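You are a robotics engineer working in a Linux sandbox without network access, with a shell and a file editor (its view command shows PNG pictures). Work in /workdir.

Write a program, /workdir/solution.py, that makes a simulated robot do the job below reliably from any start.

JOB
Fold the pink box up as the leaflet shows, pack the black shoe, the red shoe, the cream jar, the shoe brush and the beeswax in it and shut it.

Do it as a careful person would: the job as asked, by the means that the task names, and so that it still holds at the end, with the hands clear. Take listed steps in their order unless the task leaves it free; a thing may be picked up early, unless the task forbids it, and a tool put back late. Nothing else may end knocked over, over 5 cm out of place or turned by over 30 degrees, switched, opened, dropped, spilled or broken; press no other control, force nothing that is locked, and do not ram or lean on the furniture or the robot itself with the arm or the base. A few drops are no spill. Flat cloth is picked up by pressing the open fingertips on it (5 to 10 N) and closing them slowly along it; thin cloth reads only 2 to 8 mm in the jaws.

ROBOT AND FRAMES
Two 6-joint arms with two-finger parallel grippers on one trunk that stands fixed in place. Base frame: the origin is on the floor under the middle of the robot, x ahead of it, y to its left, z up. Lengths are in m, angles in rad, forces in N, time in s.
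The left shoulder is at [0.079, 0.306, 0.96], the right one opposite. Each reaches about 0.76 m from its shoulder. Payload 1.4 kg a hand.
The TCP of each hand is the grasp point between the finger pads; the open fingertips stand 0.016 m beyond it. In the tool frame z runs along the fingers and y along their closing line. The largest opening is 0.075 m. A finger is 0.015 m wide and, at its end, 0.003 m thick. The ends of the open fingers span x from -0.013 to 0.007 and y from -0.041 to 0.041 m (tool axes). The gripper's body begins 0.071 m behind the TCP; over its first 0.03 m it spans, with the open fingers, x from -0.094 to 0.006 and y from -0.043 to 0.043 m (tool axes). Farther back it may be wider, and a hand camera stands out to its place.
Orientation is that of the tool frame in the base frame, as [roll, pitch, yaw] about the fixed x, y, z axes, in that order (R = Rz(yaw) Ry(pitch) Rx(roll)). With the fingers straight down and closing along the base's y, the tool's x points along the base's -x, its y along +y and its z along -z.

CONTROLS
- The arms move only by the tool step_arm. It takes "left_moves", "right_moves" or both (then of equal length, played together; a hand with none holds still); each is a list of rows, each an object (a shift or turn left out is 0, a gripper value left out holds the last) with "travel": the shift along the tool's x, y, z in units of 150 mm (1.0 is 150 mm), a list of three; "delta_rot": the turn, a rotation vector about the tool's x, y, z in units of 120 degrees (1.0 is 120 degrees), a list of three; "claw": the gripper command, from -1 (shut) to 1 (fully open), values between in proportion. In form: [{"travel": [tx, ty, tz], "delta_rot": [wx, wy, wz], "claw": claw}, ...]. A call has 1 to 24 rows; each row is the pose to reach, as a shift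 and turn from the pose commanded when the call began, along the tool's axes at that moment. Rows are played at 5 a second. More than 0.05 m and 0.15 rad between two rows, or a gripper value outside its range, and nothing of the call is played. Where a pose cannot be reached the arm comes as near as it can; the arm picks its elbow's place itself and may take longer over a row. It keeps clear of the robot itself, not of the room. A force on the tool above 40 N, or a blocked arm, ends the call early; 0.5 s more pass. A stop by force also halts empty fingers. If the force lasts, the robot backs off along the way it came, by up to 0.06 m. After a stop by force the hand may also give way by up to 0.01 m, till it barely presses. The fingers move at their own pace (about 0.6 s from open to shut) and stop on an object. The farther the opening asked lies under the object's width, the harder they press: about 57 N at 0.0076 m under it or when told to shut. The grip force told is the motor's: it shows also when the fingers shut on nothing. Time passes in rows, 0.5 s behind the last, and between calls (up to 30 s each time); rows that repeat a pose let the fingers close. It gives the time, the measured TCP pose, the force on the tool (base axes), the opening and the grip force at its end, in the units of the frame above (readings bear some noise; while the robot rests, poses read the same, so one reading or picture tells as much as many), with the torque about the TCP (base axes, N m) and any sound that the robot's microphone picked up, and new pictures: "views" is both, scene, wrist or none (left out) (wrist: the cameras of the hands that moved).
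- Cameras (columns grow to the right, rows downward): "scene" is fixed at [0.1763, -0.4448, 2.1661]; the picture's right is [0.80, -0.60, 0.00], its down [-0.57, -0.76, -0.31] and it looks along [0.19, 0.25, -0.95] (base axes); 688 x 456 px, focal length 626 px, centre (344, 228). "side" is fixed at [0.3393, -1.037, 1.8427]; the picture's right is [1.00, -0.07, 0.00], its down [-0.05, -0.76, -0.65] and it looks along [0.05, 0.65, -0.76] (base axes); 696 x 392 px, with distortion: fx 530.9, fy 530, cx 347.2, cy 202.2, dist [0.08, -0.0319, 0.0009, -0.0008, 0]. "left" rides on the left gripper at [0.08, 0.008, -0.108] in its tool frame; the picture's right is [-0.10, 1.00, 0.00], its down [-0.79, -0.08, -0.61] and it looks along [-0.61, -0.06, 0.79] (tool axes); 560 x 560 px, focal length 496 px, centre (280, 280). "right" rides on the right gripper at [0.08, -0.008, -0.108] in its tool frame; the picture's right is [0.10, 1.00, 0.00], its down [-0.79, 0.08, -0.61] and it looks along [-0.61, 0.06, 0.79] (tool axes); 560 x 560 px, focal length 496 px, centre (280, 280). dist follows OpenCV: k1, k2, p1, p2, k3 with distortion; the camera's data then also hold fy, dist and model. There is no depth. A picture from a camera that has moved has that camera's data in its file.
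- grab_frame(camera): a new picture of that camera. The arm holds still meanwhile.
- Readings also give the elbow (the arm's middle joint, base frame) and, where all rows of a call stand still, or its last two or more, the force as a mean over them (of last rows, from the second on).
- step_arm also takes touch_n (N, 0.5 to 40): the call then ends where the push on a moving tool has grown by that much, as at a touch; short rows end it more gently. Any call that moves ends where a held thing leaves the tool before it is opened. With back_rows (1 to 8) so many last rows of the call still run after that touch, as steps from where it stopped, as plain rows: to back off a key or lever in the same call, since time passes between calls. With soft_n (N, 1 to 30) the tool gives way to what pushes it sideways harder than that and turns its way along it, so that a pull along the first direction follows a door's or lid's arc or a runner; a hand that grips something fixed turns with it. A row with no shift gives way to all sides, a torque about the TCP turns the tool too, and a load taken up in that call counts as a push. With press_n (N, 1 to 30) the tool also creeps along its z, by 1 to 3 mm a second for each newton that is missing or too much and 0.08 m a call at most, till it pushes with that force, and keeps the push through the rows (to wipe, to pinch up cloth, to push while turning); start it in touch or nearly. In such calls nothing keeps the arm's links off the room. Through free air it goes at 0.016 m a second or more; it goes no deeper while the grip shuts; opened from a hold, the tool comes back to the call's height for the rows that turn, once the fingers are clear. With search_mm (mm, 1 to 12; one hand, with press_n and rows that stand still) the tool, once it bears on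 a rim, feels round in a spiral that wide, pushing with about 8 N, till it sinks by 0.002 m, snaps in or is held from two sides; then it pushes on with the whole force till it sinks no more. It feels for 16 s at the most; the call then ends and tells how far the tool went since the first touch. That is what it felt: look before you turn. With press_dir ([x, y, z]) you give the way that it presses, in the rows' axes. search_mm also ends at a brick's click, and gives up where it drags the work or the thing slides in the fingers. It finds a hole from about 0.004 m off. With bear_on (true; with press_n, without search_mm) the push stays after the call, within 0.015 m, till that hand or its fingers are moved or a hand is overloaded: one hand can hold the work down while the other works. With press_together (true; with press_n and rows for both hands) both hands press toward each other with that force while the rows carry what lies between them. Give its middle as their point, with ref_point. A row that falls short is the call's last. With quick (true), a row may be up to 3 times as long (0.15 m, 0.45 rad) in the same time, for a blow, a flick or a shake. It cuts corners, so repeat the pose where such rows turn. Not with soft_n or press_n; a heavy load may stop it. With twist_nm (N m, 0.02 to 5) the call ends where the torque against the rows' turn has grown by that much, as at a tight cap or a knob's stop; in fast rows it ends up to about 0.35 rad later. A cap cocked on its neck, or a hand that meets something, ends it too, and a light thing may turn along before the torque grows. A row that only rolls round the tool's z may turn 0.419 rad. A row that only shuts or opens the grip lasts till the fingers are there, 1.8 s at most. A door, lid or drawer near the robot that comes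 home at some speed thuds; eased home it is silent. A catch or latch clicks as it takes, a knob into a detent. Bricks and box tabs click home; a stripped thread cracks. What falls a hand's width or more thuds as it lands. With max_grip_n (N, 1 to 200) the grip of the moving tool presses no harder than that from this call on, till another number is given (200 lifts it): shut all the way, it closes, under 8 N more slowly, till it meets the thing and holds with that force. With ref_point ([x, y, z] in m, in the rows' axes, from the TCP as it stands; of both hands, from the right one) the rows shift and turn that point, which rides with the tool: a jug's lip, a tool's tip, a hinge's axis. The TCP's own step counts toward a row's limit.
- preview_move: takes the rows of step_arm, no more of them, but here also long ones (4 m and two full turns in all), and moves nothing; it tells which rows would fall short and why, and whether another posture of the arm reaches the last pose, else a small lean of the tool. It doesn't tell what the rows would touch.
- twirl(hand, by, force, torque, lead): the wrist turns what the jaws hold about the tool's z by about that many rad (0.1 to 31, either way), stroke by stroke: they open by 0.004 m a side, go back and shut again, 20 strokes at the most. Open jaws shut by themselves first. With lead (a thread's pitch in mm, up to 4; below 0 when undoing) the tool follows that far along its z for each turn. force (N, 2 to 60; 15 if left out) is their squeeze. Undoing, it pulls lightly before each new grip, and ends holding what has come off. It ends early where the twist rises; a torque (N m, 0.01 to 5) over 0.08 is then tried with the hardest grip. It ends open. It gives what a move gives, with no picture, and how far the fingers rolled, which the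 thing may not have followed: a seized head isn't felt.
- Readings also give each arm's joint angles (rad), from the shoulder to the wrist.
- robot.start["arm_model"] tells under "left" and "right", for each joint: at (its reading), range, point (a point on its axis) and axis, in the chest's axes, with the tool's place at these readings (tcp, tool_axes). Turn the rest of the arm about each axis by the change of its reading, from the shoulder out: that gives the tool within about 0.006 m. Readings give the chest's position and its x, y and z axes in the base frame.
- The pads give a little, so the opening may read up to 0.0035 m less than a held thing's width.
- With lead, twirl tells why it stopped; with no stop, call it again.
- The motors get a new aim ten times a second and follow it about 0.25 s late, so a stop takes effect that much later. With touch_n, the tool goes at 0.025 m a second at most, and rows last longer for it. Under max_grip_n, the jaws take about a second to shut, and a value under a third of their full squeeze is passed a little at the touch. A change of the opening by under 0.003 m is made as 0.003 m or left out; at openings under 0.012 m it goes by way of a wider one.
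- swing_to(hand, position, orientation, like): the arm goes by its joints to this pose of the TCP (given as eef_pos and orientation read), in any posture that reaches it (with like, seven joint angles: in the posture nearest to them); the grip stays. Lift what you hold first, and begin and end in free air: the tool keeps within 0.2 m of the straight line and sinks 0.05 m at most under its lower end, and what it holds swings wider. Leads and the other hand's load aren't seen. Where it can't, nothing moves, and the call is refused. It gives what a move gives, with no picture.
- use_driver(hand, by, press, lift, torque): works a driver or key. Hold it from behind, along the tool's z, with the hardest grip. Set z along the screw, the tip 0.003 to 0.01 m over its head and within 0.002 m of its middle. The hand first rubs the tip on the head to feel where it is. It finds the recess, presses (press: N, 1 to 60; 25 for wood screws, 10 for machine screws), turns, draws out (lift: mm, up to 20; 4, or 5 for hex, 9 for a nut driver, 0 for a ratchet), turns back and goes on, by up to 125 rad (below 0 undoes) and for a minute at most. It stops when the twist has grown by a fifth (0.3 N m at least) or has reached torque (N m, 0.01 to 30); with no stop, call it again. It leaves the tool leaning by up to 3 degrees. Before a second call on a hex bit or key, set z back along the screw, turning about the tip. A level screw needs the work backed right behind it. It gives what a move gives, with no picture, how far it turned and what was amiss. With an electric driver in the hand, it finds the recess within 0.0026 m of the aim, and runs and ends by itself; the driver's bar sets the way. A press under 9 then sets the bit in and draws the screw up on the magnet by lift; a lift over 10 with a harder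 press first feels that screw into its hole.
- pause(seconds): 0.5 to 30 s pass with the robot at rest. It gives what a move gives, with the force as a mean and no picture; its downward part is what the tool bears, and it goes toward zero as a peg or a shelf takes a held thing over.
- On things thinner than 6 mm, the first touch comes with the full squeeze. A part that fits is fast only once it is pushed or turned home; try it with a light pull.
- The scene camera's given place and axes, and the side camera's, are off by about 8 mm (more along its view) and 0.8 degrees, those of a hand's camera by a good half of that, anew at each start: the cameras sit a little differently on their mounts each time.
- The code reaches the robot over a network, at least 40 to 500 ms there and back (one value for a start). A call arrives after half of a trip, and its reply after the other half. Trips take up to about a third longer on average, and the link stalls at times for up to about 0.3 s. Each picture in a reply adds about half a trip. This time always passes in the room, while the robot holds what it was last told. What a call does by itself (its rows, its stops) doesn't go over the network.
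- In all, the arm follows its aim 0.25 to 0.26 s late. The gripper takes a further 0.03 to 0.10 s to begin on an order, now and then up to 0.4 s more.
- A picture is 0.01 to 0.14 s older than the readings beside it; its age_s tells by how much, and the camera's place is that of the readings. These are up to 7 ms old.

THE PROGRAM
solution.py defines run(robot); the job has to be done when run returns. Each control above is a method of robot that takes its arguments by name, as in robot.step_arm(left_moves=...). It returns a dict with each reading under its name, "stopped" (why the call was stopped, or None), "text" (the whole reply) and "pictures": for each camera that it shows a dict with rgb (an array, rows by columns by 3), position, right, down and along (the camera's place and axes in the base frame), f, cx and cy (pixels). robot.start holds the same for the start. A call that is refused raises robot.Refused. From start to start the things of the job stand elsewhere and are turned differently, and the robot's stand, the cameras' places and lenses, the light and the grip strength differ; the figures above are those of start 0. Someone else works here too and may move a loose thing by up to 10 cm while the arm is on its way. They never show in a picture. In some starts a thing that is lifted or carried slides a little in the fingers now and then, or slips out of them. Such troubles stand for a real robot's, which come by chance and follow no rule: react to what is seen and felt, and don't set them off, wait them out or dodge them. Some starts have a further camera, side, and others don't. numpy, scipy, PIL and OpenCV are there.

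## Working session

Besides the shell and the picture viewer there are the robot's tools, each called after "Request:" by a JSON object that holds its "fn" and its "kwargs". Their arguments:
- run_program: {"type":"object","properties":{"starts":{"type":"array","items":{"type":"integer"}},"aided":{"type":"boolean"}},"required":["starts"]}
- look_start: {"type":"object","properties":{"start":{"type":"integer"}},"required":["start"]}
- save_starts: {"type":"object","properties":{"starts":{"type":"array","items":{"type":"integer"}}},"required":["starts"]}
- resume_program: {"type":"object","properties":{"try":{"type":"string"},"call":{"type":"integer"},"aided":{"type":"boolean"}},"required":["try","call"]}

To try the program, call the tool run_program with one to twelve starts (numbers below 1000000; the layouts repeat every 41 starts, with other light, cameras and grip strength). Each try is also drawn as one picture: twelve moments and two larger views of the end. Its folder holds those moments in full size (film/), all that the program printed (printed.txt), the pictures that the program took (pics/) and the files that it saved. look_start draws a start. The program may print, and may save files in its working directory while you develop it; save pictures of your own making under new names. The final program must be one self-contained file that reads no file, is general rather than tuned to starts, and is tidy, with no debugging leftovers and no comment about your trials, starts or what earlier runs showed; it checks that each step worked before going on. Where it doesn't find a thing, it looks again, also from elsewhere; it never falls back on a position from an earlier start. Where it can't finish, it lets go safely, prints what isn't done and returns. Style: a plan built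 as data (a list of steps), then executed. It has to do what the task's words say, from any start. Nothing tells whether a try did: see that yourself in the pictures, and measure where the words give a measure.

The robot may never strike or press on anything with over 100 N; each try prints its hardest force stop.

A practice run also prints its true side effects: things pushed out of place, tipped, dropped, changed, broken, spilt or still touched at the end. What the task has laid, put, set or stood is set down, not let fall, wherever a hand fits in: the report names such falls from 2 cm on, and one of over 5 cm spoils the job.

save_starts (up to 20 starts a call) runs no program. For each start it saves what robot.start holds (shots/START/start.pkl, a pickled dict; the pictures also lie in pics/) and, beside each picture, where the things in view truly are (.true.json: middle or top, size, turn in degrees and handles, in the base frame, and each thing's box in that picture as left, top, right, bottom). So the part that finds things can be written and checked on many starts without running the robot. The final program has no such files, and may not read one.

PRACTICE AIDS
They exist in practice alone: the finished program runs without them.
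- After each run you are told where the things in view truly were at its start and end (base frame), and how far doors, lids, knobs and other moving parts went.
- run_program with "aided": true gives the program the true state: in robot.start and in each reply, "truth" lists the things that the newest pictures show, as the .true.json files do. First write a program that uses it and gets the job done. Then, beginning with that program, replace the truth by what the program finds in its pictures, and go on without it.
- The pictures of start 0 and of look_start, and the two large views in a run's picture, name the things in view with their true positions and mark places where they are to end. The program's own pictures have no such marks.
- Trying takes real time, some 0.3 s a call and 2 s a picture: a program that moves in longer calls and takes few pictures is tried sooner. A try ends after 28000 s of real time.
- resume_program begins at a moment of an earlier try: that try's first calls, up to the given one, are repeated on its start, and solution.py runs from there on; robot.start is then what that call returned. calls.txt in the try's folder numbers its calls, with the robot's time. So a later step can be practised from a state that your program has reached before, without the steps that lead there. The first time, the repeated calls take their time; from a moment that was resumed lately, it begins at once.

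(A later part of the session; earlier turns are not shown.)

```bash
cd /workdir && cat src/c_arm.py src/f_plan.py
```

```text
# ---------------------------------------------------------------- arms

class Pose:
    """Where the tool is to be: its true pose, the jaws' opening and the force it exerts at a point of the tool."""

    def __init__(self, tool, gap=None, force=(0, 0, 0), at=(0, 0, TIP)):
        self.tool, self.gap = tool, gap
        self.force, self.at = np.array(force, float), np.array(at, float)

    def toward(self, other, share):
        gap = None if other.gap is None else self.gap + (other.gap - self.gap) * share
        at = other.at if other.force.any() else self.at
        return Pose(blend(self.tool, other.tool, share), gap, self.force + (other.force - self.force) * share, at)

    def moved(self, frame):
        return Pose(frame @ self.tool, self.gap, self.force @ frame[:3, :3].T, self.at)

    def point(self, tool=None):
        return apply(self.tool if tool is None else tool, self.at[..., None, :])[..., 0, :]

    def __getitem__(self, index):
        return Pose(self.tool[index], self.gap[index], self.force[index], self.at[index])


def stack(poses):
    """Many poses as one that holds arrays."""
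    return Pose(*(np.array([getattr(pose, name) for pose in poses], float) for name in ("tool", "gap", "force", "at")))


class Arm:
    """One arm, steered in true poses: its calibration, give under load and friction are made up for."""

    def __init__(self, cell, hand):
        self.cell, self.hand, self.calibrated, self.load, self.sent = cell, hand, False, None, []
        self.goal = Pose(np.eye(4), self.gap())
        self.resume()

    def reading(self, name):
        return self.cell.readings[f"{self.hand}_{name}"]

    def read_pose(self):
        return pose_of(Rotation.from_euler("xyz", self.reading("orientation")).as_matrix(),
                       np.array(self.reading("eef_pos")) * 1000)

    def joints(self):
        return solve(self.hand, self.read_pose())

    def gap(self):
        return self.reading("finger_gap") * 1000

    def force(self):
        return np.array(self.reading("ft_force"))

    def bent_joints(self):
        """The joint angles with the links' bend under their weight and under the force asked for."""
        q = self.joints()
        frames = links(self.hand, q)
        return q + sag(frames) - LOAD_FLEX * torques(frames, self.goal.point(frames[6]), self.goal.force)

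    def tool(self):
        world = self.cell.world
        return world.stand(self.hand) @ forward(self.hand, self.bent_joints() + world.offsets(self.hand))

    def push(self):
        """The force that the tool exerts, from how far its joints give way."""
        q = self.joints()
        frames = links(self.hand, q)
        give = (torques(frames, self.goal.point(frames[6]), np.eye(3)) / STIFFNESS).T
        return np.linalg.lstsq(give, self.command - self.trail - self.trim - q, rcond=None)[0]

    def plan(self, pose):
        """The readings to expect at a pose, the command that gives them, and the margin to the arm's limits."""
        q = solve(self.hand, inverse(self.cell.world.stand(self.hand)) @ pose.tool)
        frames = links(self.hand, q)
        load = torques(frames, pose.point(frames[6]), pose.force)
        expected = q - self.cell.world.offsets(self.hand) - sag(frames) + LOAD_FLEX * load
        command = expected + load / STIFFNESS
        return expected, command, np.minimum(slack(q), slack(command))

    def swing(self, pose):
        """Go by the joints to a pose in free air."""
        _, command, margin = self.plan(pose)
        expect(margin > 0, f"the {self.hand} arm cannot reach its place")
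        target, sign = forward(self.hand, command), -SIDE[self.hand]
        like = [sign * command[0], command[1], 0.0, command[2] + np.pi / 2, command[3],
                np.pi / 2 - sign * command[4], sign * command[5]]
        self.cell.call("swing_to", hand=self.hand, position=(target[:3, 3] / 1000).tolist(),
                       orientation=Rotation.from_matrix(target[:3, :3]).as_euler("xyz").tolist(),
                       like=[float(angle) for angle in like])
        self.start_from(pose.tool, command)
        if pose.gap is not None and abs(pose.gap - self.goal.gap) > 0.5:
            self.move(pose)

    def row_count(self, before, after, step, turn):
        """How many rows the way between two poses takes."""
        _, commands, margins = self.plan(stack([before, after]))
        expect(margins[1] > min(margins[0], 0) - 1, f"the {self.hand} arm cannot reach its place")
        way = inverse(forward(self.hand, commands[0])) @ forward(self.hand, commands[1])
        return int(max(length(way[:3, 3]) / step, length(turn_of(way)) / turn)) + 1

    def encode(self, rows):
        """The rows of one call of step_arm; each joint is led by as much as its friction holds it back."""
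        origin, moves, self.sent = inverse(forward(self.hand, self.command)), [], []
        for pose, aim in zip(rows, self.plan(stack(rows))[1]):
            self.trail = np.clip(self.trail + 2 * (aim - self.aim), -FRICTION, FRICTION)
            self.goal, self.aim = pose, aim
            self.command = np.clip(aim + self.trail + self.trim, LOW + 0.003, HIGH - 0.003)
            self.sent.append((self.goal, self.aim, self.trail, self.command))
            way = origin @ forward(self.hand, self.command)
            moves.append({"travel": (way[:3, 3] / 150).tolist(), "delta_rot": (turn_of(way) / 120).tolist(),
                          "claw": float(np.clip(2 * pose.gap / OPEN - 1, -1, 1))})
        return moves

    def fell_short(self, row, by):
        """Go on from the row with which a call ended, at a little less than was asked."""
        self.goal, self.aim, self.trail, self.command = self.sent[row - 1]
        self.astray += by

    def move(self, *poses, **options):
        self.cell.move({self: poses}, **options)

    def settle(self, within=0.8):
        """Trim the command in free air till the fingertips stand where they should."""
        for _ in range(4):
            miss = inverse(self.goal.tool) @ self.tool()
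            if np.linalg.norm(apply(miss, (0, 0, TIP)) - (0, 0, TIP)) < within and np.linalg.norm(turn_of(miss)) < 0.5:
                return
            error = self.plan(self.goal)[0] - self.joints()
            self.trail = np.clip(self.trail + 4 * error, -FRICTION, FRICTION)
            self.trim = np.clip(self.trim + 0.7 * error, -0.012, 0.012)
            self.move(self.goal)

    def squeeze(self):
        """Shut the jaws anew till they lie flat on the card: they stop short on a flap that gives way. Tells if they hold it."""
        for _ in range(3):
            if self.gap() > 2.6:
                self.move(*[Pose(self.goal.tool, 13.0, self.goal.force, self.goal.at)] * 2, *[self.goal] * 4)
                print("  squeezed", self.gap())  #D
        return 1 < self.gap() < 6

    def start_from(self, tool, command):
        self.goal, self.command, self.aim = Pose(tool, self.goal.gap), command, command
        self.trail, self.trim, self.astray = np.zeros(6), np.zeros(6), 0.0

    def resume(self):
        """Take the arm's measured place as its command, after a call that was stopped."""
        self.goal = Pose(self.goal.tool, self.goal.gap)
        self.start_from(self.tool(), self.joints())


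class Cell:
    """The robot, its latest readings and what is known of its surroundings."""

    def __init__(self, robot):
        self.robot, self.readings = robot, robot.start
        self.world = World()
        self.near_edge, self.left_edge = 0.0, 1000.0
        self.fixtures, self.things, self.packed = NOTHING, {}, {}
        self.put_aside, self.drawn, self.in_reach = set(), [], set()
        self.creased, self.clicks, self.station, self.setbacks = set(), 0, self.world.box(), []
        self.arms = {hand: Arm(self, hand) for hand in HANDS}

    def inside_table(self, points):
        return np.minimum(points[..., 0] - self.near_edge, self.left_edge - points[..., 1])

    def contents(self):
        """Points on the packed things, in the box's frame."""
        return np.concatenate([NOTHING] + [apply(pose, thing_points(name)) for name, pose in self.packed.items()])

    def loose_points(self, without=None):
        return np.concatenate([NOTHING] + [apply(pose, thing_points(name)) for name, pose in self.things.items() if name != without])

    def obstacles(self, without=None):
        """Points on all that stands on the table."""
        box = apply(self.world.box(), np.r_[surface(self.world.angles()), self.contents()])
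        return np.r_[self.fixtures, box, self.loose_points(without)]

    def call(self, name, **arguments):
        reply = getattr(self.robot, name)(**arguments)
        if "left_eef_pos" in reply:
            self.readings = reply
        self.clicks += sum(line.count("click") for line in reply["text"].splitlines() if line.startswith("heard"))
        return reply

    def move(self, ways, step=25.0, turn=6.0, holding=False, **options):
        """Move one arm, or both in step, through poses. A slip from the jaws is a fault only while holding."""
        rows = {arm: [arm.goal] for arm in ways}
        for poses in zip(*ways.values()):
            ends = {arm: Pose(pose.tool, rows[arm][-1].gap if pose.gap is None else pose.gap, pose.force, pose.at)
                    for arm, pose in zip(ways, poses)}
            count = max(arm.row_count(rows[arm][-1], end, step, turn) for arm, end in ends.items())
            for arm, end in ends.items():
                rows[arm] += [rows[arm][-1].toward(end, (i + 1) / count) for i in range(count)]
        first, count = 1, len(next(iter(rows.values())))
        while first < count:
            kept = {arm: [arm.goal] * count for arm in self.arms.values()}
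            reply = self.call("step_arm", **{f"{arm.hand}_moves": arm.encode(way[first:first + 24]) for arm, way in rows.items()}, **options)
            if reply["stopped"]:
                for arm in kept:
                    arm.resume()
                row = re.search(r"stopped in row (\d+)", reply["text"])
                expect(row and "left the tool" in reply["stopped"] and not holding, f"a move was stopped ({reply['stopped']})")
                return self.move({arm: way[first + int(row[1]) - 1:] for arm, way in {**kept, **rows}.items()}, step, turn, **options)
            short = re.search(r"out of reach\D*(\d+).*short by ([\d.]+) m and ([\d.]+) rad", reply["text"])
            for arm in rows if short else ():
                arm.fell_short(int(short[1]), 1000 * float(short[2]) + 200 * float(short[3]))
            expect(not short or max(arm.astray for arm in rows) < 14, "an arm cannot follow its way")
            first += int(short[1]) if short else 24

    def look(self, camera):
        """A picture, taken when the arm that carries the camera has come to rest."""
        arm, corners = self.arms.get(camera), np.diag([150, 150, 1])
        for _ in range(6 if arm else 0):
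            before = apply(arm.read_pose(), corners)
            self.call("pause", seconds=0.5)
            if length(apply(arm.read_pose(), corners) - before).max() < 1.5:
                break
        return View(camera, self.call("grab_frame", camera=camera)["pictures"][camera], arm)


# ---------------------------------------------------------------- arranging the two arms

FINGER_END = 6.3            # half the width of a fingertip
ENOUGH = 22.0               # more room than this is worth nothing
FRONT = family("front wall") + ["left front ear", "right front ear"]


class Way:
    """A way to use one hand on the box. It is laid out in the box's frame, and then given to an arm."""

    cost = 0.0

    def given(self, arm, box):
        way = copy.copy(self)
        way.arm, way.frame = arm, box @ self.frame
        return way

    def follow(self, before, after):
        """Go along with the box when it turns out to be a little elsewhere."""
        self.frame = after @ inverse(before) @ self.frame

    def prelude(self):
        """Poses to go through before a hold is taken."""
        return []

    def miss(self):
        """How far the fingertip is from where it was sent, in the base frame."""
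        return self.arm.goal.point(self.arm.tool()) - self.arm.goal.point()


class Finger(Way):
    """One finger, steered in the cross-section of a crease: x outward and z up from the hinge line."""

    def __init__(self, frame, sense, pitch, along=0.0):
        self.frame, self.sense, self.along, self.pitch = frame, sense, along, pitch
        self.cost = abs(pitch) / 8

    def at(self, x, z, lean, gap, force=(0, 0), inner=False):
        """The outer finger's tip, or the inner one's, at a point; lean tips the hand outward."""
        spot = np.array([-FINGER_END * np.sign(self.pitch), self.sense * (gap if inner else -gap) / 2, TIP])
        turn = ry(lean) @ rz(90 * self.sense) @ DOWN @ ry(self.pitch)
        return Pose(self.frame @ shift(x, self.along, z) @ turn @ shift(*-spot), gap,
                    self.frame[:3, :3] @ (force[0], 0, force[1]), spot)

    def place(self):
        return self.arm.goal.point(inverse(self.frame) @ self.arm.tool())[::2]

    def push(self):
        return (self.arm.push() @ self.frame[:3, :3])[::2]


class Hold(Way):
    """Both open fingertips pressing the blank to the table."""

    def __init__(self, spot, roll, lean, force, gap=OPEN):
        self.frame, self.turn = shift(*spot, CARD), rz(roll) @ DOWN @ ry(lean)
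        self.spot = np.array([-FINGER_END * np.sign(lean), 0, TIP])
        self.force, self.gap, self.cost = force, gap, abs(lean) / 15

    def at(self, height, share=0.0):
        return Pose(self.frame @ shift(z=height) @ self.turn @ shift(*-self.spot), self.gap,
                    self.frame[:3, :3] @ self.force * share, self.spot)

    def outline(self):
        return [self.at(65), self.at(32), self.at(0), self.at(0, 1)]


def holds(spots, rolls, force):
    return [Hold(spot, roll + flip, lean, force)
            for spot in spots for roll in rolls for flip in (0, 180) for lean in (-30, -15, 0, 15, 30)]


class Pinch(Way):
    """The jaws hold an upright wall from above."""

    THICKNESS = CARD

    def __init__(self, wall, roll, lean):
        self.frame, self.wall, self.lean, self.cost = np.eye(4), wall, lean, abs(lean) / 10
        self.turn = rz(roll) @ DOWN @ ry(lean) @ shift(z=-TIP)

    def at(self, height, share=0.0):
        return Pose(self.frame @ self.wall @ self.turn @ shift(z=-height), (self.THICKNESS + 18) * (1 - share))

    def outline(self):
        return [self.at(55), self.at(28), self.at(0), self.at(0, 1)]


class FrontPinch(Pinch):
    """A pinch on the doubled front wall. It squeezes the inner wall up a little, so that is first pressed down."""

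    THICKNESS, TOP = 9.6, 45.0

    def prelude(self):
        rise = self.TOP - self.wall[2, 3] + FINGER_END * abs(sin(self.lean))
        on_top = shift(*1.5 * self.frame[:3, 1]) @ self.at(rise / cos(self.lean)).tool
        opened, shut = (Pose(shift(z=8) @ on_top, gap) for gap in (self.at(0).gap, 0.0))
        return [opened, shut, shut, Pose(on_top), *[Pose(on_top, 0.0, (0, 0, -11))] * 3, shut, opened, opened]


def pinches(kind, walls):
    return [kind(wall, roll, lean) for wall in walls for roll in (0, 180) for lean in (-30, -15, 0, 15, 30)]


def front_pinches(*places, height=31):
    return pinches(FrontPinch, [shift(x, -67.4, height) for x in places])


def nearby(points, poses, distance):
    places = poses.tool[..., :3, 3].reshape(-1, 3)
    return points[((points > places.min(0) - distance) & (points < places.max(0) + distance)).all(1)]


def sweep(arm, poses, obstacles, tall=NOTHING, spare=-3):
    """Pose by pose, the room that an arm has, and the balls that it fills: truly, as read and as commanded."""
    world, hand = arm.cell.world, arm.hand
    expected, command, room = arm.plan(poses)
    frames = links(hand, np.stack([expected + world.offsets(hand), expected, command], -2))
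    filled = balls(frames, poses.gap[..., None])
    filled[..., 0, :, :] = apply(world.stand(hand), filled[..., 0, :, :])
    tips = apply(poses.tool, np.multiply.outer(poses.gap, [(0, 0.5, 0), (0, -0.5, 0)]) + (0, 0, TIP))
    rooms = [room, 100 - length(frames[6][..., 2, :3, 3] - frames[6][..., 1, :3, 3]),
             (distance_to(ROUND_BEAM, filled[..., ::2, :, :]) - np.maximum(RADII, 8)).min((-1, -2)),
             np.where((tips[..., 2] < TABLE + 3.5) | (poses.force[..., 2:] < -6), arm.cell.inside_table(tips), ENOUGH).min(-1),
             hand_clearance(poses.tool, poses.gap, nearby(obstacles, poses, 220)) + spare]
    tall = np.r_[tall, obstacles[obstacles[:, 2] > TABLE + 70]]
    if len(tall):
        distances = cKDTree(tall).query(filled[..., 0, BEHIND_HAND, :], distance_upper_bound=110)[0]
        rooms.append((distances - RADII[BEHIND_HAND]).min(-1))
    return np.minimum(np.min(rooms, 0), ENOUGH), filled


def between(these, those):
    """The least room between the balls of two arms: truly, and as the robot reckons when it moves either."""
    these, those = these[..., (0, 2, 1, 2), :, :] - (350, 0, 900), those[..., (0, 1, 2, 2), :, :] - (350, 0, 900)
    these, those = these.astype(np.float32), those.astype(np.float32)
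    squares = (these ** 2).sum(-1)[..., None] + (those ** 2).sum(-1)[..., None, :] - 2 * these @ those.swapaxes(-1, -2)
    return (np.sqrt(abs(squares)) - np.maximum(RADII[:, None] + RADII, 10)).min((-1, -2, -3))


class Ways:
    """Those of some ways for which the box itself leaves room. It is given as points, at once or for each pose."""

    def __init__(self, ways, points):
        poses = stack([stack(way.outline()) for way in ways])
        stages = points if isinstance(points, list) else [points] * poses.gap.shape[1]
        room = np.min([hand_clearance(poses.tool[:, i], poses.gap[:, i], stage) + 3 for i, stage in enumerate(stages)], 0)
        room, self.body = np.minimum(room, hand_bottom(poses.tool, poses.gap).min(1)), np.r_[stages[0], stages[-2]]
        self.ways, self.poses = np.array(ways)[room > 0], poses[room > 0]
        self.room, self.tall = np.minimum(room[room > 0] * 2, ENOUGH), self.body[self.body[:, 2] > 70][::3]

    def open_to(self, arm, box, obstacles, spare=-3):
        """The ways that an arm can go when the box is at a place, as (way, room, balls) and the best first."""
        poses = self.poses.moved(box)
        index = np.flatnonzero(slack(solve(arm.hand, poses.tool)).min(1) > -3)
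        if not len(index) or distance_to(BEAM, apply(box, self.body[::2])).min(initial=ENOUGH) < 6:
            return []
        room, filled = sweep(arm, poses[index], obstacles, apply(box, self.tall), spare)
        found = zip(self.ways[index], np.minimum(room.min(1), self.room[index]), filled)
        return sorted([option for option in found if option[1] > 0], key=lambda option: option[0].cost - option[1])


def pair_up(arm, box, work, help, least):
    """An arm's best working way, with the best way for the other one to help if that is wanted: (score, ways)."""
    cell, best, helpers = arm.cell, (least, []), None
    other = cell.arms[OTHER[arm.hand]]
    for way, room, filled in work.open_to(arm, box, cell.fixtures):
        if room - way.cost <= best[0]:
            break
        if help is None:
            return room - way.cost, [way.given(arm, box)]
        helpers = help.open_to(other, box, cell.fixtures) if helpers is None else helpers
        hopes = np.array([min(room, its_room) - way.cost - helper.cost for helper, its_room, _ in helpers])
        for first in range(0, len(helpers), 12):
            group = [i for i in np.argsort(-hopes, kind="stable")[first:first + 12] if hopes[i] > best[0]]
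            if not group:
                break
            theirs = np.array([helpers[i][2] for i in group])
            spare = np.minimum(between(filled, theirs[:, -1:]).min(1), between(filled[:1], theirs[:, :-1]).min(1))
            scores = np.minimum(hopes[group], spare - way.cost - [helpers[i][0].cost for i in group])
            if scores.max() > best[0]:
                best = scores.max(), [way.given(arm, box), helpers[group[scores.argmax()]][0].given(other, box)]
    return best


def arrange(cell, phases, box, least):
    """The best score above the least, and the ways, for one hand to work through phases given as (work, help)."""
    best = least, []
    for arm in cell.arms.values():
        score, ways = ENOUGH, []
        for work, help in phases:
            its_score, its_ways = pair_up(arm, box, work, help, best[0])
            score, ways = min(score, its_score), ways + its_ways
            if not its_ways:
                break
        else:
            best = score, ways
    return best
```

```bash
cd /workdir && cat src/e_start.py src/k_run.py
```

```text
# ---------------------------------------------------------------- getting about, looking round and calibrating

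EYE = np.array([80.0, 0, -108.0])               # a hand camera's place in the tool
GAZE = unit([-0.39, 0, 0.92])                   # the middle of the part of its picture that the fingers leave free


def upright(hand, point, lean=0.0, tilt=0.0, roll=0.0):
    """The tool's turn over a point: leaning out from the arm's foot, tilted sideways and rolled."""
    return rz(bearing(point[0] - 60, point[1] - 300 * SIDE[hand])) @ ry(-lean) @ rx(tilt) @ rz(roll) @ DOWN


def aimed(turn, target, distance):
    """The tool pose with the given turn whose camera looks at the target."""
    return shift(*(np.asarray(target) - apply(turn, EYE + GAZE * distance))) @ turn


def steepness(eye, target):
    return bearing(length((eye - target)[..., :2]), (eye - target)[..., 2])


def raised(arm, tool, height):
    """A pose so much higher; where the arm needs that, drawn in or out or leaning out. It may still be out of reach."""
    centre = shift(*tool[:3, 3]) @ rz(bearing(*(tool - FOOT[arm.hand])[:2, 3]))
    draws, leans = grid((0, 12, 25, 45, 70, -25, -50), (0, 6, 12, 20, 30)).T
    tools = centre @ shift(-draws, 0, height) @ ry(-leans) @ inverse(centre) @ tool
    margins = arm.plan(Pose(tools))[2]
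    return tools[np.where(margins > 1.5, abs(draws) + 2 * leans, 1000 - margins).argmin()] if height > 0 else tool


def travel(arm, pose):
    """Go to a pose, high enough for the hand and its load to pass over all that stands on the table."""
    obstacles, best, ends = arm.cell.obstacles(), (-np.inf, None), np.array([arm.goal.tool, pose.tool])
    for level in TABLE + np.array([0, 100, 140, 180, 220, 260, 300]):
        lifted = np.array([raised(arm, end, level - end[2, 3]) for end in ends])
        if level > TABLE and (arm.plan(Pose(lifted))[2] < np.minimum(arm.plan(Pose(ends))[2], 1)).any():
            continue
        q = solve(arm.hand, np.array([ends[0], *lifted, ends[1]]))
        way = forward(arm.hand, np.concatenate([np.linspace(q[i], q[i + 1], count)[1:] for i, count in enumerate((4, 24, 4))]))
        room = hand_clearance(way, np.full(len(way), OPEN), obstacles)
        if arm.load is not None:
            room = np.minimum(room, cKDTree(obstacles).query(apply(way, arm.load))[0].min(1))
        room = room[np.min(length(way[:, None, :3, 3] - ends[:, :3, 3]), 1) > 15].min(initial=ENOUGH)
        best = max(best, (room, lifted, way), key=lambda option: option[0])
        if room >= ENOUGH:
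            break
    _, (up, over), way = best
    if arm.load is not None:
        return arm.move(*map(Pose, way), step=30, turn=7, holding=True)
    if up[2, 3] > ends[0, 2, 3]:
        arm.move(Pose(up), step=40)
    try:
        arm.swing(Pose(over, pose.gap))
    except arm.cell.robot.Refused:
        arm.move(*[Pose(tool, pose.gap) for tool in way[3:-3]], step=30, turn=7)
    if over[2, 3] > ends[1, 2, 3]:
        arm.move(pose, step=35)


def park(cell, *hands, back=0):
    """Take hands out of the way and out of the scene camera's view."""
    for hand in hands or HANDS:
        arm, place = cell.arms[hand], (200 - 140 * back, (560 + 40 * back) * SIDE[hand], 990)
        if length(arm.goal.tool[:3, 3] - place) > 30 or arm.goal.gap < OPEN - 3:
            travel(arm, Pose(shift(*place) @ upright(hand, place), OPEN))


def back_off(arm):
    """Set down what the hand holds, let go, and draw the fingers out of whatever they are in."""
    if arm.goal.force.any() or length(arm.push()) > 2:
        arm.move(Pose(arm.tool()), step=15)
    arm.astray = 0.0
    if arm.load is not None and arm.gap() > 8:
        drop = apply(arm.goal.tool, arm.load)[:, 2].min() - TABLE
        for _ in range(int(drop / 8) + 1):
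            arm.move(Pose(shift(z=-8) @ arm.goal.tool, 0.0))
            if arm.push()[2] < -3:
                break
    arm.load, gap = None, min(arm.gap() + 14, OPEN)
    if arm.goal.tool[2, 3] < TABLE + 200:
        arm.move(*[Pose(arm.goal.tool, gap)] * 3, max_grip_n=200)
        with contextlib.suppress(Stuck):
            arm.move(Pose(arm.goal.tool @ shift(z=-30)), step=10)
        while arm.goal.tool[2, 3] < TABLE + 200:
            arm.move(Pose(raised(arm, arm.goal.tool, 40)), step=15)


def withdraw(cell):
    """Free both hands and park them, as far as that can be done."""
    steps = [functools.partial(back_off, arm) for arm in cell.arms.values()]
    for step in steps + [functools.partial(park, cell, hand) for hand in HANDS * 2]:
        with contextlib.suppress(Stuck, cell.robot.Refused):
            step()


def find_box(world, view):
    """Bring the box's place up to date from a picture of the whole table, also if it has been moved."""
    best = 0.0, None
    for reach, turn, grain, enough in ((0, 0, 0, 0.8), (40, 16, 6, 0.6), (140, 56, 10, 0.6), (260, 180, 16, 0.45)):
        state = world.state
        for _ in range(2 if reach and world.loose_creases() else 1):
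            if reach:
                state = world.search_box(view, 16, 6, world.search_box(view, reach, turn, state, grain), grain=4)
            trial = copy.deepcopy(world)
            trial.set_box(world.box(state), *((20, 8) if reach else (4, 1.5)))
            trial.search_angles(view)
            state = trial.state
        best = max(best, (trial.see_box(view, least=0.45), trial), key=lambda fit: fit[0])
        if best[0] > enough:
            world.state, world.covariance = best[1].state, best[1].covariance
            return
    raise Stuck("the box cannot be made out")


def peek(arm, target, like=None, distance=260):
    """A picture of a spot, taken as steeply as can be and from a pose that is like another one."""
    choices = grid((-10, 5, 20, 35), [0], range(-120, 121, 20))
    poses = stack([Pose(aimed(upright(arm.hand, target, *choice), target, distance), OPEN) for choice in choices])
    room = sweep(arm, poses, arm.cell.obstacles(), spare=-10)[0] * (steepness(apply(poses.tool, EYE), target) > 42)
    expect(room.max() > 5, f"the {arm.hand} hand cannot get a view")
    costs = length(solve(arm.hand, poses.tool) - solve(arm.hand, arm.goal.tool if like is None else like)) + choices[:, 0] / 25
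    travel(arm, poses[np.where(room > 5, costs, np.inf).argmin()])
    return arm.cell.look(arm.hand)


def find_thing(cell, view, name):
    """Look for a thing where it was, and then all over the table."""
    tiles = grid(np.arange(cell.near_edge + 90, 800, 180), np.arange(cell.left_edge - 90, -720, -180))
    last = [([cell.things[name][:2, 3]], 20)] if name in cell.things else []
    for centres, reach in last + [(tiles, 94)]:
        score, pose = see_thing(view, cell.world, name, centres, reach)
        if score > SURE[name] and cell.inside_table(pose[:2, 3]) > -5:
            cell.things[name] = pose
            return True
    return False


def look_round(cell, names):
    """Search the table with the hands' cameras, for things that the camera over it does not show."""
    spots = grid(cell.near_edge + np.array([90, 290]), np.arange(cell.left_edge - 90, -640, -200))
    for spot in sorted(spots, key=lambda spot: spot[1]):
        arm = cell.arms[HANDS[int(spot[1] < 0)]]
        if all(name in cell.things for name in names):
            break
        with contextlib.suppress(Stuck, cell.robot.Refused):
            park(cell, OTHER[arm.hand])
            view = peek(arm, (*spot, TABLE), distance=370)
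            for name in names:
                if name not in cell.things:
                    find_thing(cell, view, name)
    park(cell)


def survey(cell, surroundings=False):
    """With the hands parked, see where the box and the loose things are, and if wanted all else."""
    world = cell.world
    park(cell)
    view = cell.look("scene")
    find_box(world, view)
    if surroundings:
        cell.near_edge, cell.left_edge = see_table(view, world)
    missing = [name for name in THINGS if name not in cell.packed and not find_thing(cell, view, name)]
    if surroundings:
        leaflet, match = see_leaflet(view, world)
        expect(match > 0.6, "the leaflet cannot be made out")
        cell.fixtures = apply(leaflet, LEAFLET)
        cell.fixtures = np.r_[cell.fixtures, see_bystanders(view, world, cell.obstacles())]
    unknown = [name for name in missing if name not in cell.things]
    if unknown:
        park(cell, back=1)
        view = cell.look("scene")
        unknown = [name for name in unknown if not find_thing(cell, view, name)]
    if unknown and all(arm.calibrated for arm in cell.arms.values()):
        look_round(cell, unknown)
    take_stock(cell)
    print("  survey", world.state[:3], believed(world), "|", truebox(), hinges(), "missing", missing, thing_errors(cell))  #D


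def calibration_views(cell, hand, count):
    """Poses as unlike each other as can be from which the hand's camera sees the blank's rim."""
    arm, box, random = cell.arms[hand], cell.world.box(), np.random.default_rng(len(cell.setbacks))
    corners = apply(box, [(x, y, 0) for x in (-135, 135) for y in (-125, 110, 230)])
    poses = stack([Pose(aimed(upright(hand, target, *random.uniform((-10, -35, -100), (35, 35, 100))), target,
                              random.uniform(250, 330)), OPEN) for target in random.choice(corners, 1500)])
    x, y, z = poses.point().T
    poses = poses[(x > 250) & (x < 500) & (y * SIDE[hand] > -130) & (np.minimum(z, apply(poses.tool, EYE)[:, 2]) > TABLE + 100)]
    poses = poses[sweep(arm, poses, cell.fixtures, spare=-30)[0] > 15]
    joints = arm.plan(poses)[0] * (2, 2, 2, 1.5, 1.5, 0.7)
    chosen = [np.linalg.norm(joints - joints.mean(0), axis=1).argmin()]
    while len(chosen) < count:
        chosen.append(np.linalg.norm(joints[:, None] - joints[chosen], axis=2).min(1).argmax())
    return [poses[i] for i in chosen]


def calibrate(cell, hand, wanted=7):
    """Learn where an arm's fingers truly are from pictures of them and of the flat blank, which must lie still."""
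    arm, world = cell.arms[hand], cell.world
    before, fingers, matched = copy.deepcopy(world), False, 0
    for pose in calibration_views(cell, hand, 2 * wanted):
        try:
            travel(arm, pose)
        except cell.robot.Refused:
            continue
        view = cell.look(hand)
        fingers = fingers or world.see_fingers(view)
        if matched < 2:
            matched += world.see_box(view, world.search_box(view, 48, 8), (30, 20)) > 0.6
        else:
            matched += world.see_box(view) > 0.6
        if fingers and matched >= wanted:
            break
    park(cell, hand)
    after, view = copy.deepcopy(before), cell.look("scene")
    find_box(after, view)
    if not fingers or matched < wanted or (apart(after.box(), before.box()) > (3, 1)).any():
        cell.world = after
        raise Stuck(f"the {hand} arm's calibration did not come out")
    world.see_box(view)
    arm.calibrated = True


# ---------------------------------------------------------------- the plan

EASY, POOR, PATIENCE = 12.5, 4.0, 8         # scores of ways, and setbacks that one stage may have


class Fold:
    """A step that turns a crease, and maybe others along with it, to some angle at least. It may need another step first."""

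    def __init__(self, name, ways, act, least, after=None, along=()):
        self.name, self.ways, self.act, self.least, self.after, self.creases = name, ways, act, least, after, (name, *along)

    def done(self, cell):
        return min(map(cell.world.angle, self.creases)) >= self.least

    def ready(self, cell):
        return self.after is None or self.after.done(cell)

    def planner(self, cell):
        return functools.partial(arrange, cell, self.ways(cell.world.angles(), self.name))

    def perform(self, cell, ways):
        make_room(cell, Space(cell, [], [pose for way in ways for pose in way.outline()]))
        self.act(cell, self.name, *ways)
        survey(cell)
        expect(self.done(cell), f"the {self.name} did not stay folded")


class Crease(Fold):
    """A fold that keeps only if it has once been led far past its place."""

    def done(self, cell):
        return self.name in cell.creased and super().done(cell)


class Pack:
    """A step that puts a thing into the box. One that lies out of easy reach is brought nearer first."""

    def __init__(self, name):
        self.name = name

    def done(self, cell):
        return self.name in cell.packed

    def ready(self, cell):
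        return self.name in cell.things

    def planner(self, cell):
        if not self.ready(cell):
            return lambda box, least: (least, [])
        transfers = Transfers(cell, self.name, cell.obstacles(self.name))
        without_box = Transfers(cell, self.name, np.r_[cell.fixtures, cell.loose_points(self.name)])
        drags = ways_out(cell, self.name) if without_box.hope < HOPELESS else []
        if drags:
            return lambda box, least: (EASY, drags)
        inside = np.r_[surface(cell.world.angles()), cell.contents()]
        handy = transfers.easy or self.name in cell.put_aside
        nearer = functools.cache(lambda: ways_aside(cell, self.name, Space(cell, [])))

        def plan(box, least):
            goal, obstacles = slots(cell, self.name, box)[0], np.r_[cell.fixtures, apply(box, inside)]
            score, ways = transfers.best(goal, obstacles, least, 12)
            if without_box.hope > transfers.hope + 3:       # where it is now, the box is in the hand's way
                its_score, its_ways = without_box.best(goal, obstacles, score, 12)
                if its_ways and sweep(its_ways[0].arm, stack(its_ways[0].outline()), obstacles)[0].min() > 10:
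                    return its_score, its_ways
            return (score, ways) if (score > EASY and not transfers.allowance) or handy or not nearer() else (EASY, nearer())

        return plan

    def perform(self, cell, ways):
        (draw_out if isinstance(ways[0], Drag) else transfer)(cell, self.name, *ways)
        survey(cell)


class Calibrate:
    """A step that gives an arm its bearings, and with it the camera over the table."""

    def __init__(self, hand):
        self.hand = hand

    def done(self, cell):
        return cell.arms[self.hand].calibrated

    def perform(self, cell):
        survey(cell, surroundings=True)
        calibrate(cell, self.hand)
        survey(cell, surroundings=True)


class Unhem:
    """A step that gets a thing out of an awkward place while the flat blank leaves room for that. Shoes are hard to hold askew."""

    def __init__(self, name):
        self.name = name

    def done(self, cell):
        return self.name in cell.in_reach

    def perform(self, cell):
        cell.in_reach.add(self.name)
        for _ in range(2):
            unhem(cell, self.name, 9 if self.name.endswith("shoe") else HOPELESS)


def setbacks_at(cell, box):
    return sum((apart(box, other) < (35, 20)).all() for other in cell.setbacks)


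def choose_station(cell, planners):
    """The pose of the box at which the open steps are easiest, allowing for what it takes to get it there."""
    here, points = cell.world.box(), surface(cell.world.angles(), lowest=0)[::2]
    things = [cKDTree(apply(pose, thing_points(name))) for name, pose in cell.things.items()]
    routes, best = Routes(cell), [-np.inf, None]

    def cost(box):
        way, overhang = apart(box, here), -cell.inside_table(apply(box, SLABS["base"])).min()
        in_the_way = sum(thing.query(apply(box, points), distance_upper_bound=30)[0].min() < 30 for thing in things)
        moving = 0.15 + way[0] / 1000 + way[1] / 300 + 0.1 * in_the_way
        lid_away = max(box[0, 1], 0)
        return moving * (box is not here) + max(overhang, 0) / 300 + 0.5 * lid_away + 0.15 * setbacks_at(cell, box) ** 2

    def consider(boxes):
        for its_cost, box in sorted(zip(map(cost, boxes), boxes), key=lambda option: option[0]):
            worth, feasible = len(planners) - its_cost, False
            for step, planner in planners.items():
                if worth <= best[0]:
                    break
                score, ways = planner(box, POOR)
                worth -= 1 - min((score - POOR) / 12, 1) ** 2
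                feasible |= bool(ways) and step.ready(cell)
            else:
                if feasible and worth > best[0] and (box is here or routes.to(box) is not None):
                    best[:] = worth, box

    def with_room(places):
        boxes = box_at(*places.T)
        return list(boxes[box_room(cell, boxes) > 15])

    consider([here] + with_room(grid(range(300, 501, 40), range(-120, 121, 60), range(-180, 180, 30))))
    if best[0] < 0.35:
        consider(with_room(grid(range(260, 521, 20), range(-240, 241, 40), range(-180, 180, 15))))
    for steps in ((20, 30, 15), (10, 15, 7.5)):
        if best[1] is not None and best[1] is not here:
            consider(with_room(place_of(best[1]) + grid(*[(-each, 0, each) for each in steps])))
    expect(best[1] is not None, "there is no place for the box at which the arms can go on")
    print("== station", place_of(best[1]), "%.2f" % best[0])  #D
    return best[1]


def in_turn(cell, steps):
    steps[0].perform(cell)


def easiest_first(cell, steps):
    """Do one of a stage's open steps, after moving the box if none is easy where it is."""
    def best_here():
        options = [(*planner(cell.world.box(), 0.0), step) for step, planner in planners.items() if step.ready(cell)]
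        return max(options, key=lambda option: min(option[0], EASY + 4), default=(0, [], None))

    planners, cell.station = {step: step.planner(cell) for step in steps}, cell.world.box()
    score, ways, step = best_here()
    if score < EASY or setbacks_at(cell, cell.station) > 1:
        cell.station = choose_station(cell, planners)
        bring_box(cell, cell.station)
        planners = {step: step.planner(cell) for step in steps}
        score, ways, step = best_here()
    expect(ways, "the arms cannot reach what is to be done")
    note(step, score, ways)  #D
    step.perform(cell, ways)


LIFTS = [Fold(f"{end} side", lift_side_ways, lift_side, 25) for end in ENDS]
PLAN = [
    ("calibrate the arms", in_turn, [Calibrate(hand) for hand in HANDS]),
    ("bring the things within reach", in_turn, [Unhem(name) for name in THINGS]),
    ("fold up the sides", easiest_first, LIFTS + [Crease(lift.name, bend_side_ways, bend_side, 72, after=lift) for lift in LIFTS]),
    ("fold the four ears in", easiest_first,
     [Crease(f"{end} {which} ear", ear_ways, turn_flap, 70) for which in ("front", "back") for end in ENDS]),
    ("fold the front wall up, over and into its slots", easiest_first, [Fold("front wall", roll_ways, roll_front, 75, along=["inner wall"])]),
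    ("raise the back wall with the lid", easiest_first, [Fold("back wall", raise_lid_ways, raise_lid, 20)]),
    ("fold the lid's wings in", easiest_first, [Crease(f"{end} wing", wing_ways, turn_flap, 75) for end in ENDS]),
    ("fold the lid's flap in", easiest_first, [Crease("lid flap", flap_ways, turn_flap, 45)]),
    ("pack the things", easiest_first, [Pack(name) for name in THINGS]),
    ("shut the lid", easiest_first, [Fold("lid", shut_ways, shut_lid, 80, along=["back wall"])]),
]


def finish(cell, advance, steps):
    """Work at a stage till all its steps are seen to be done, or patience runs out. Tells which."""
    cell.setbacks, troubles = [], (Stuck, cell.robot.Refused)
    for _ in range(len(steps) + PATIENCE):
        if all(step.done(cell) for step in steps):
            break
        try:
            advance(cell, [step for step in steps if not step.done(cell)])
        except troubles as trouble:
            print("Setback:", trouble)
            cell.setbacks.append(cell.station)
            withdraw(cell)
            with contextlib.suppress(*troubles):
                survey(cell)
    return all(step.done(cell) for step in steps)


def run(robot):
    cell = Cell(robot)
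    cell = begin(robot)  #D
    for index, (title, advance, steps) in enumerate(PLAN):
        if skip(cell, index, title): continue  #D
        if not finish(cell, advance, steps):
            withdraw(cell)
            print("Not done:", "; ".join(stage[0] for stage in PLAN[index:]))
            return
    print("The box is folded, packed and shut.")
```

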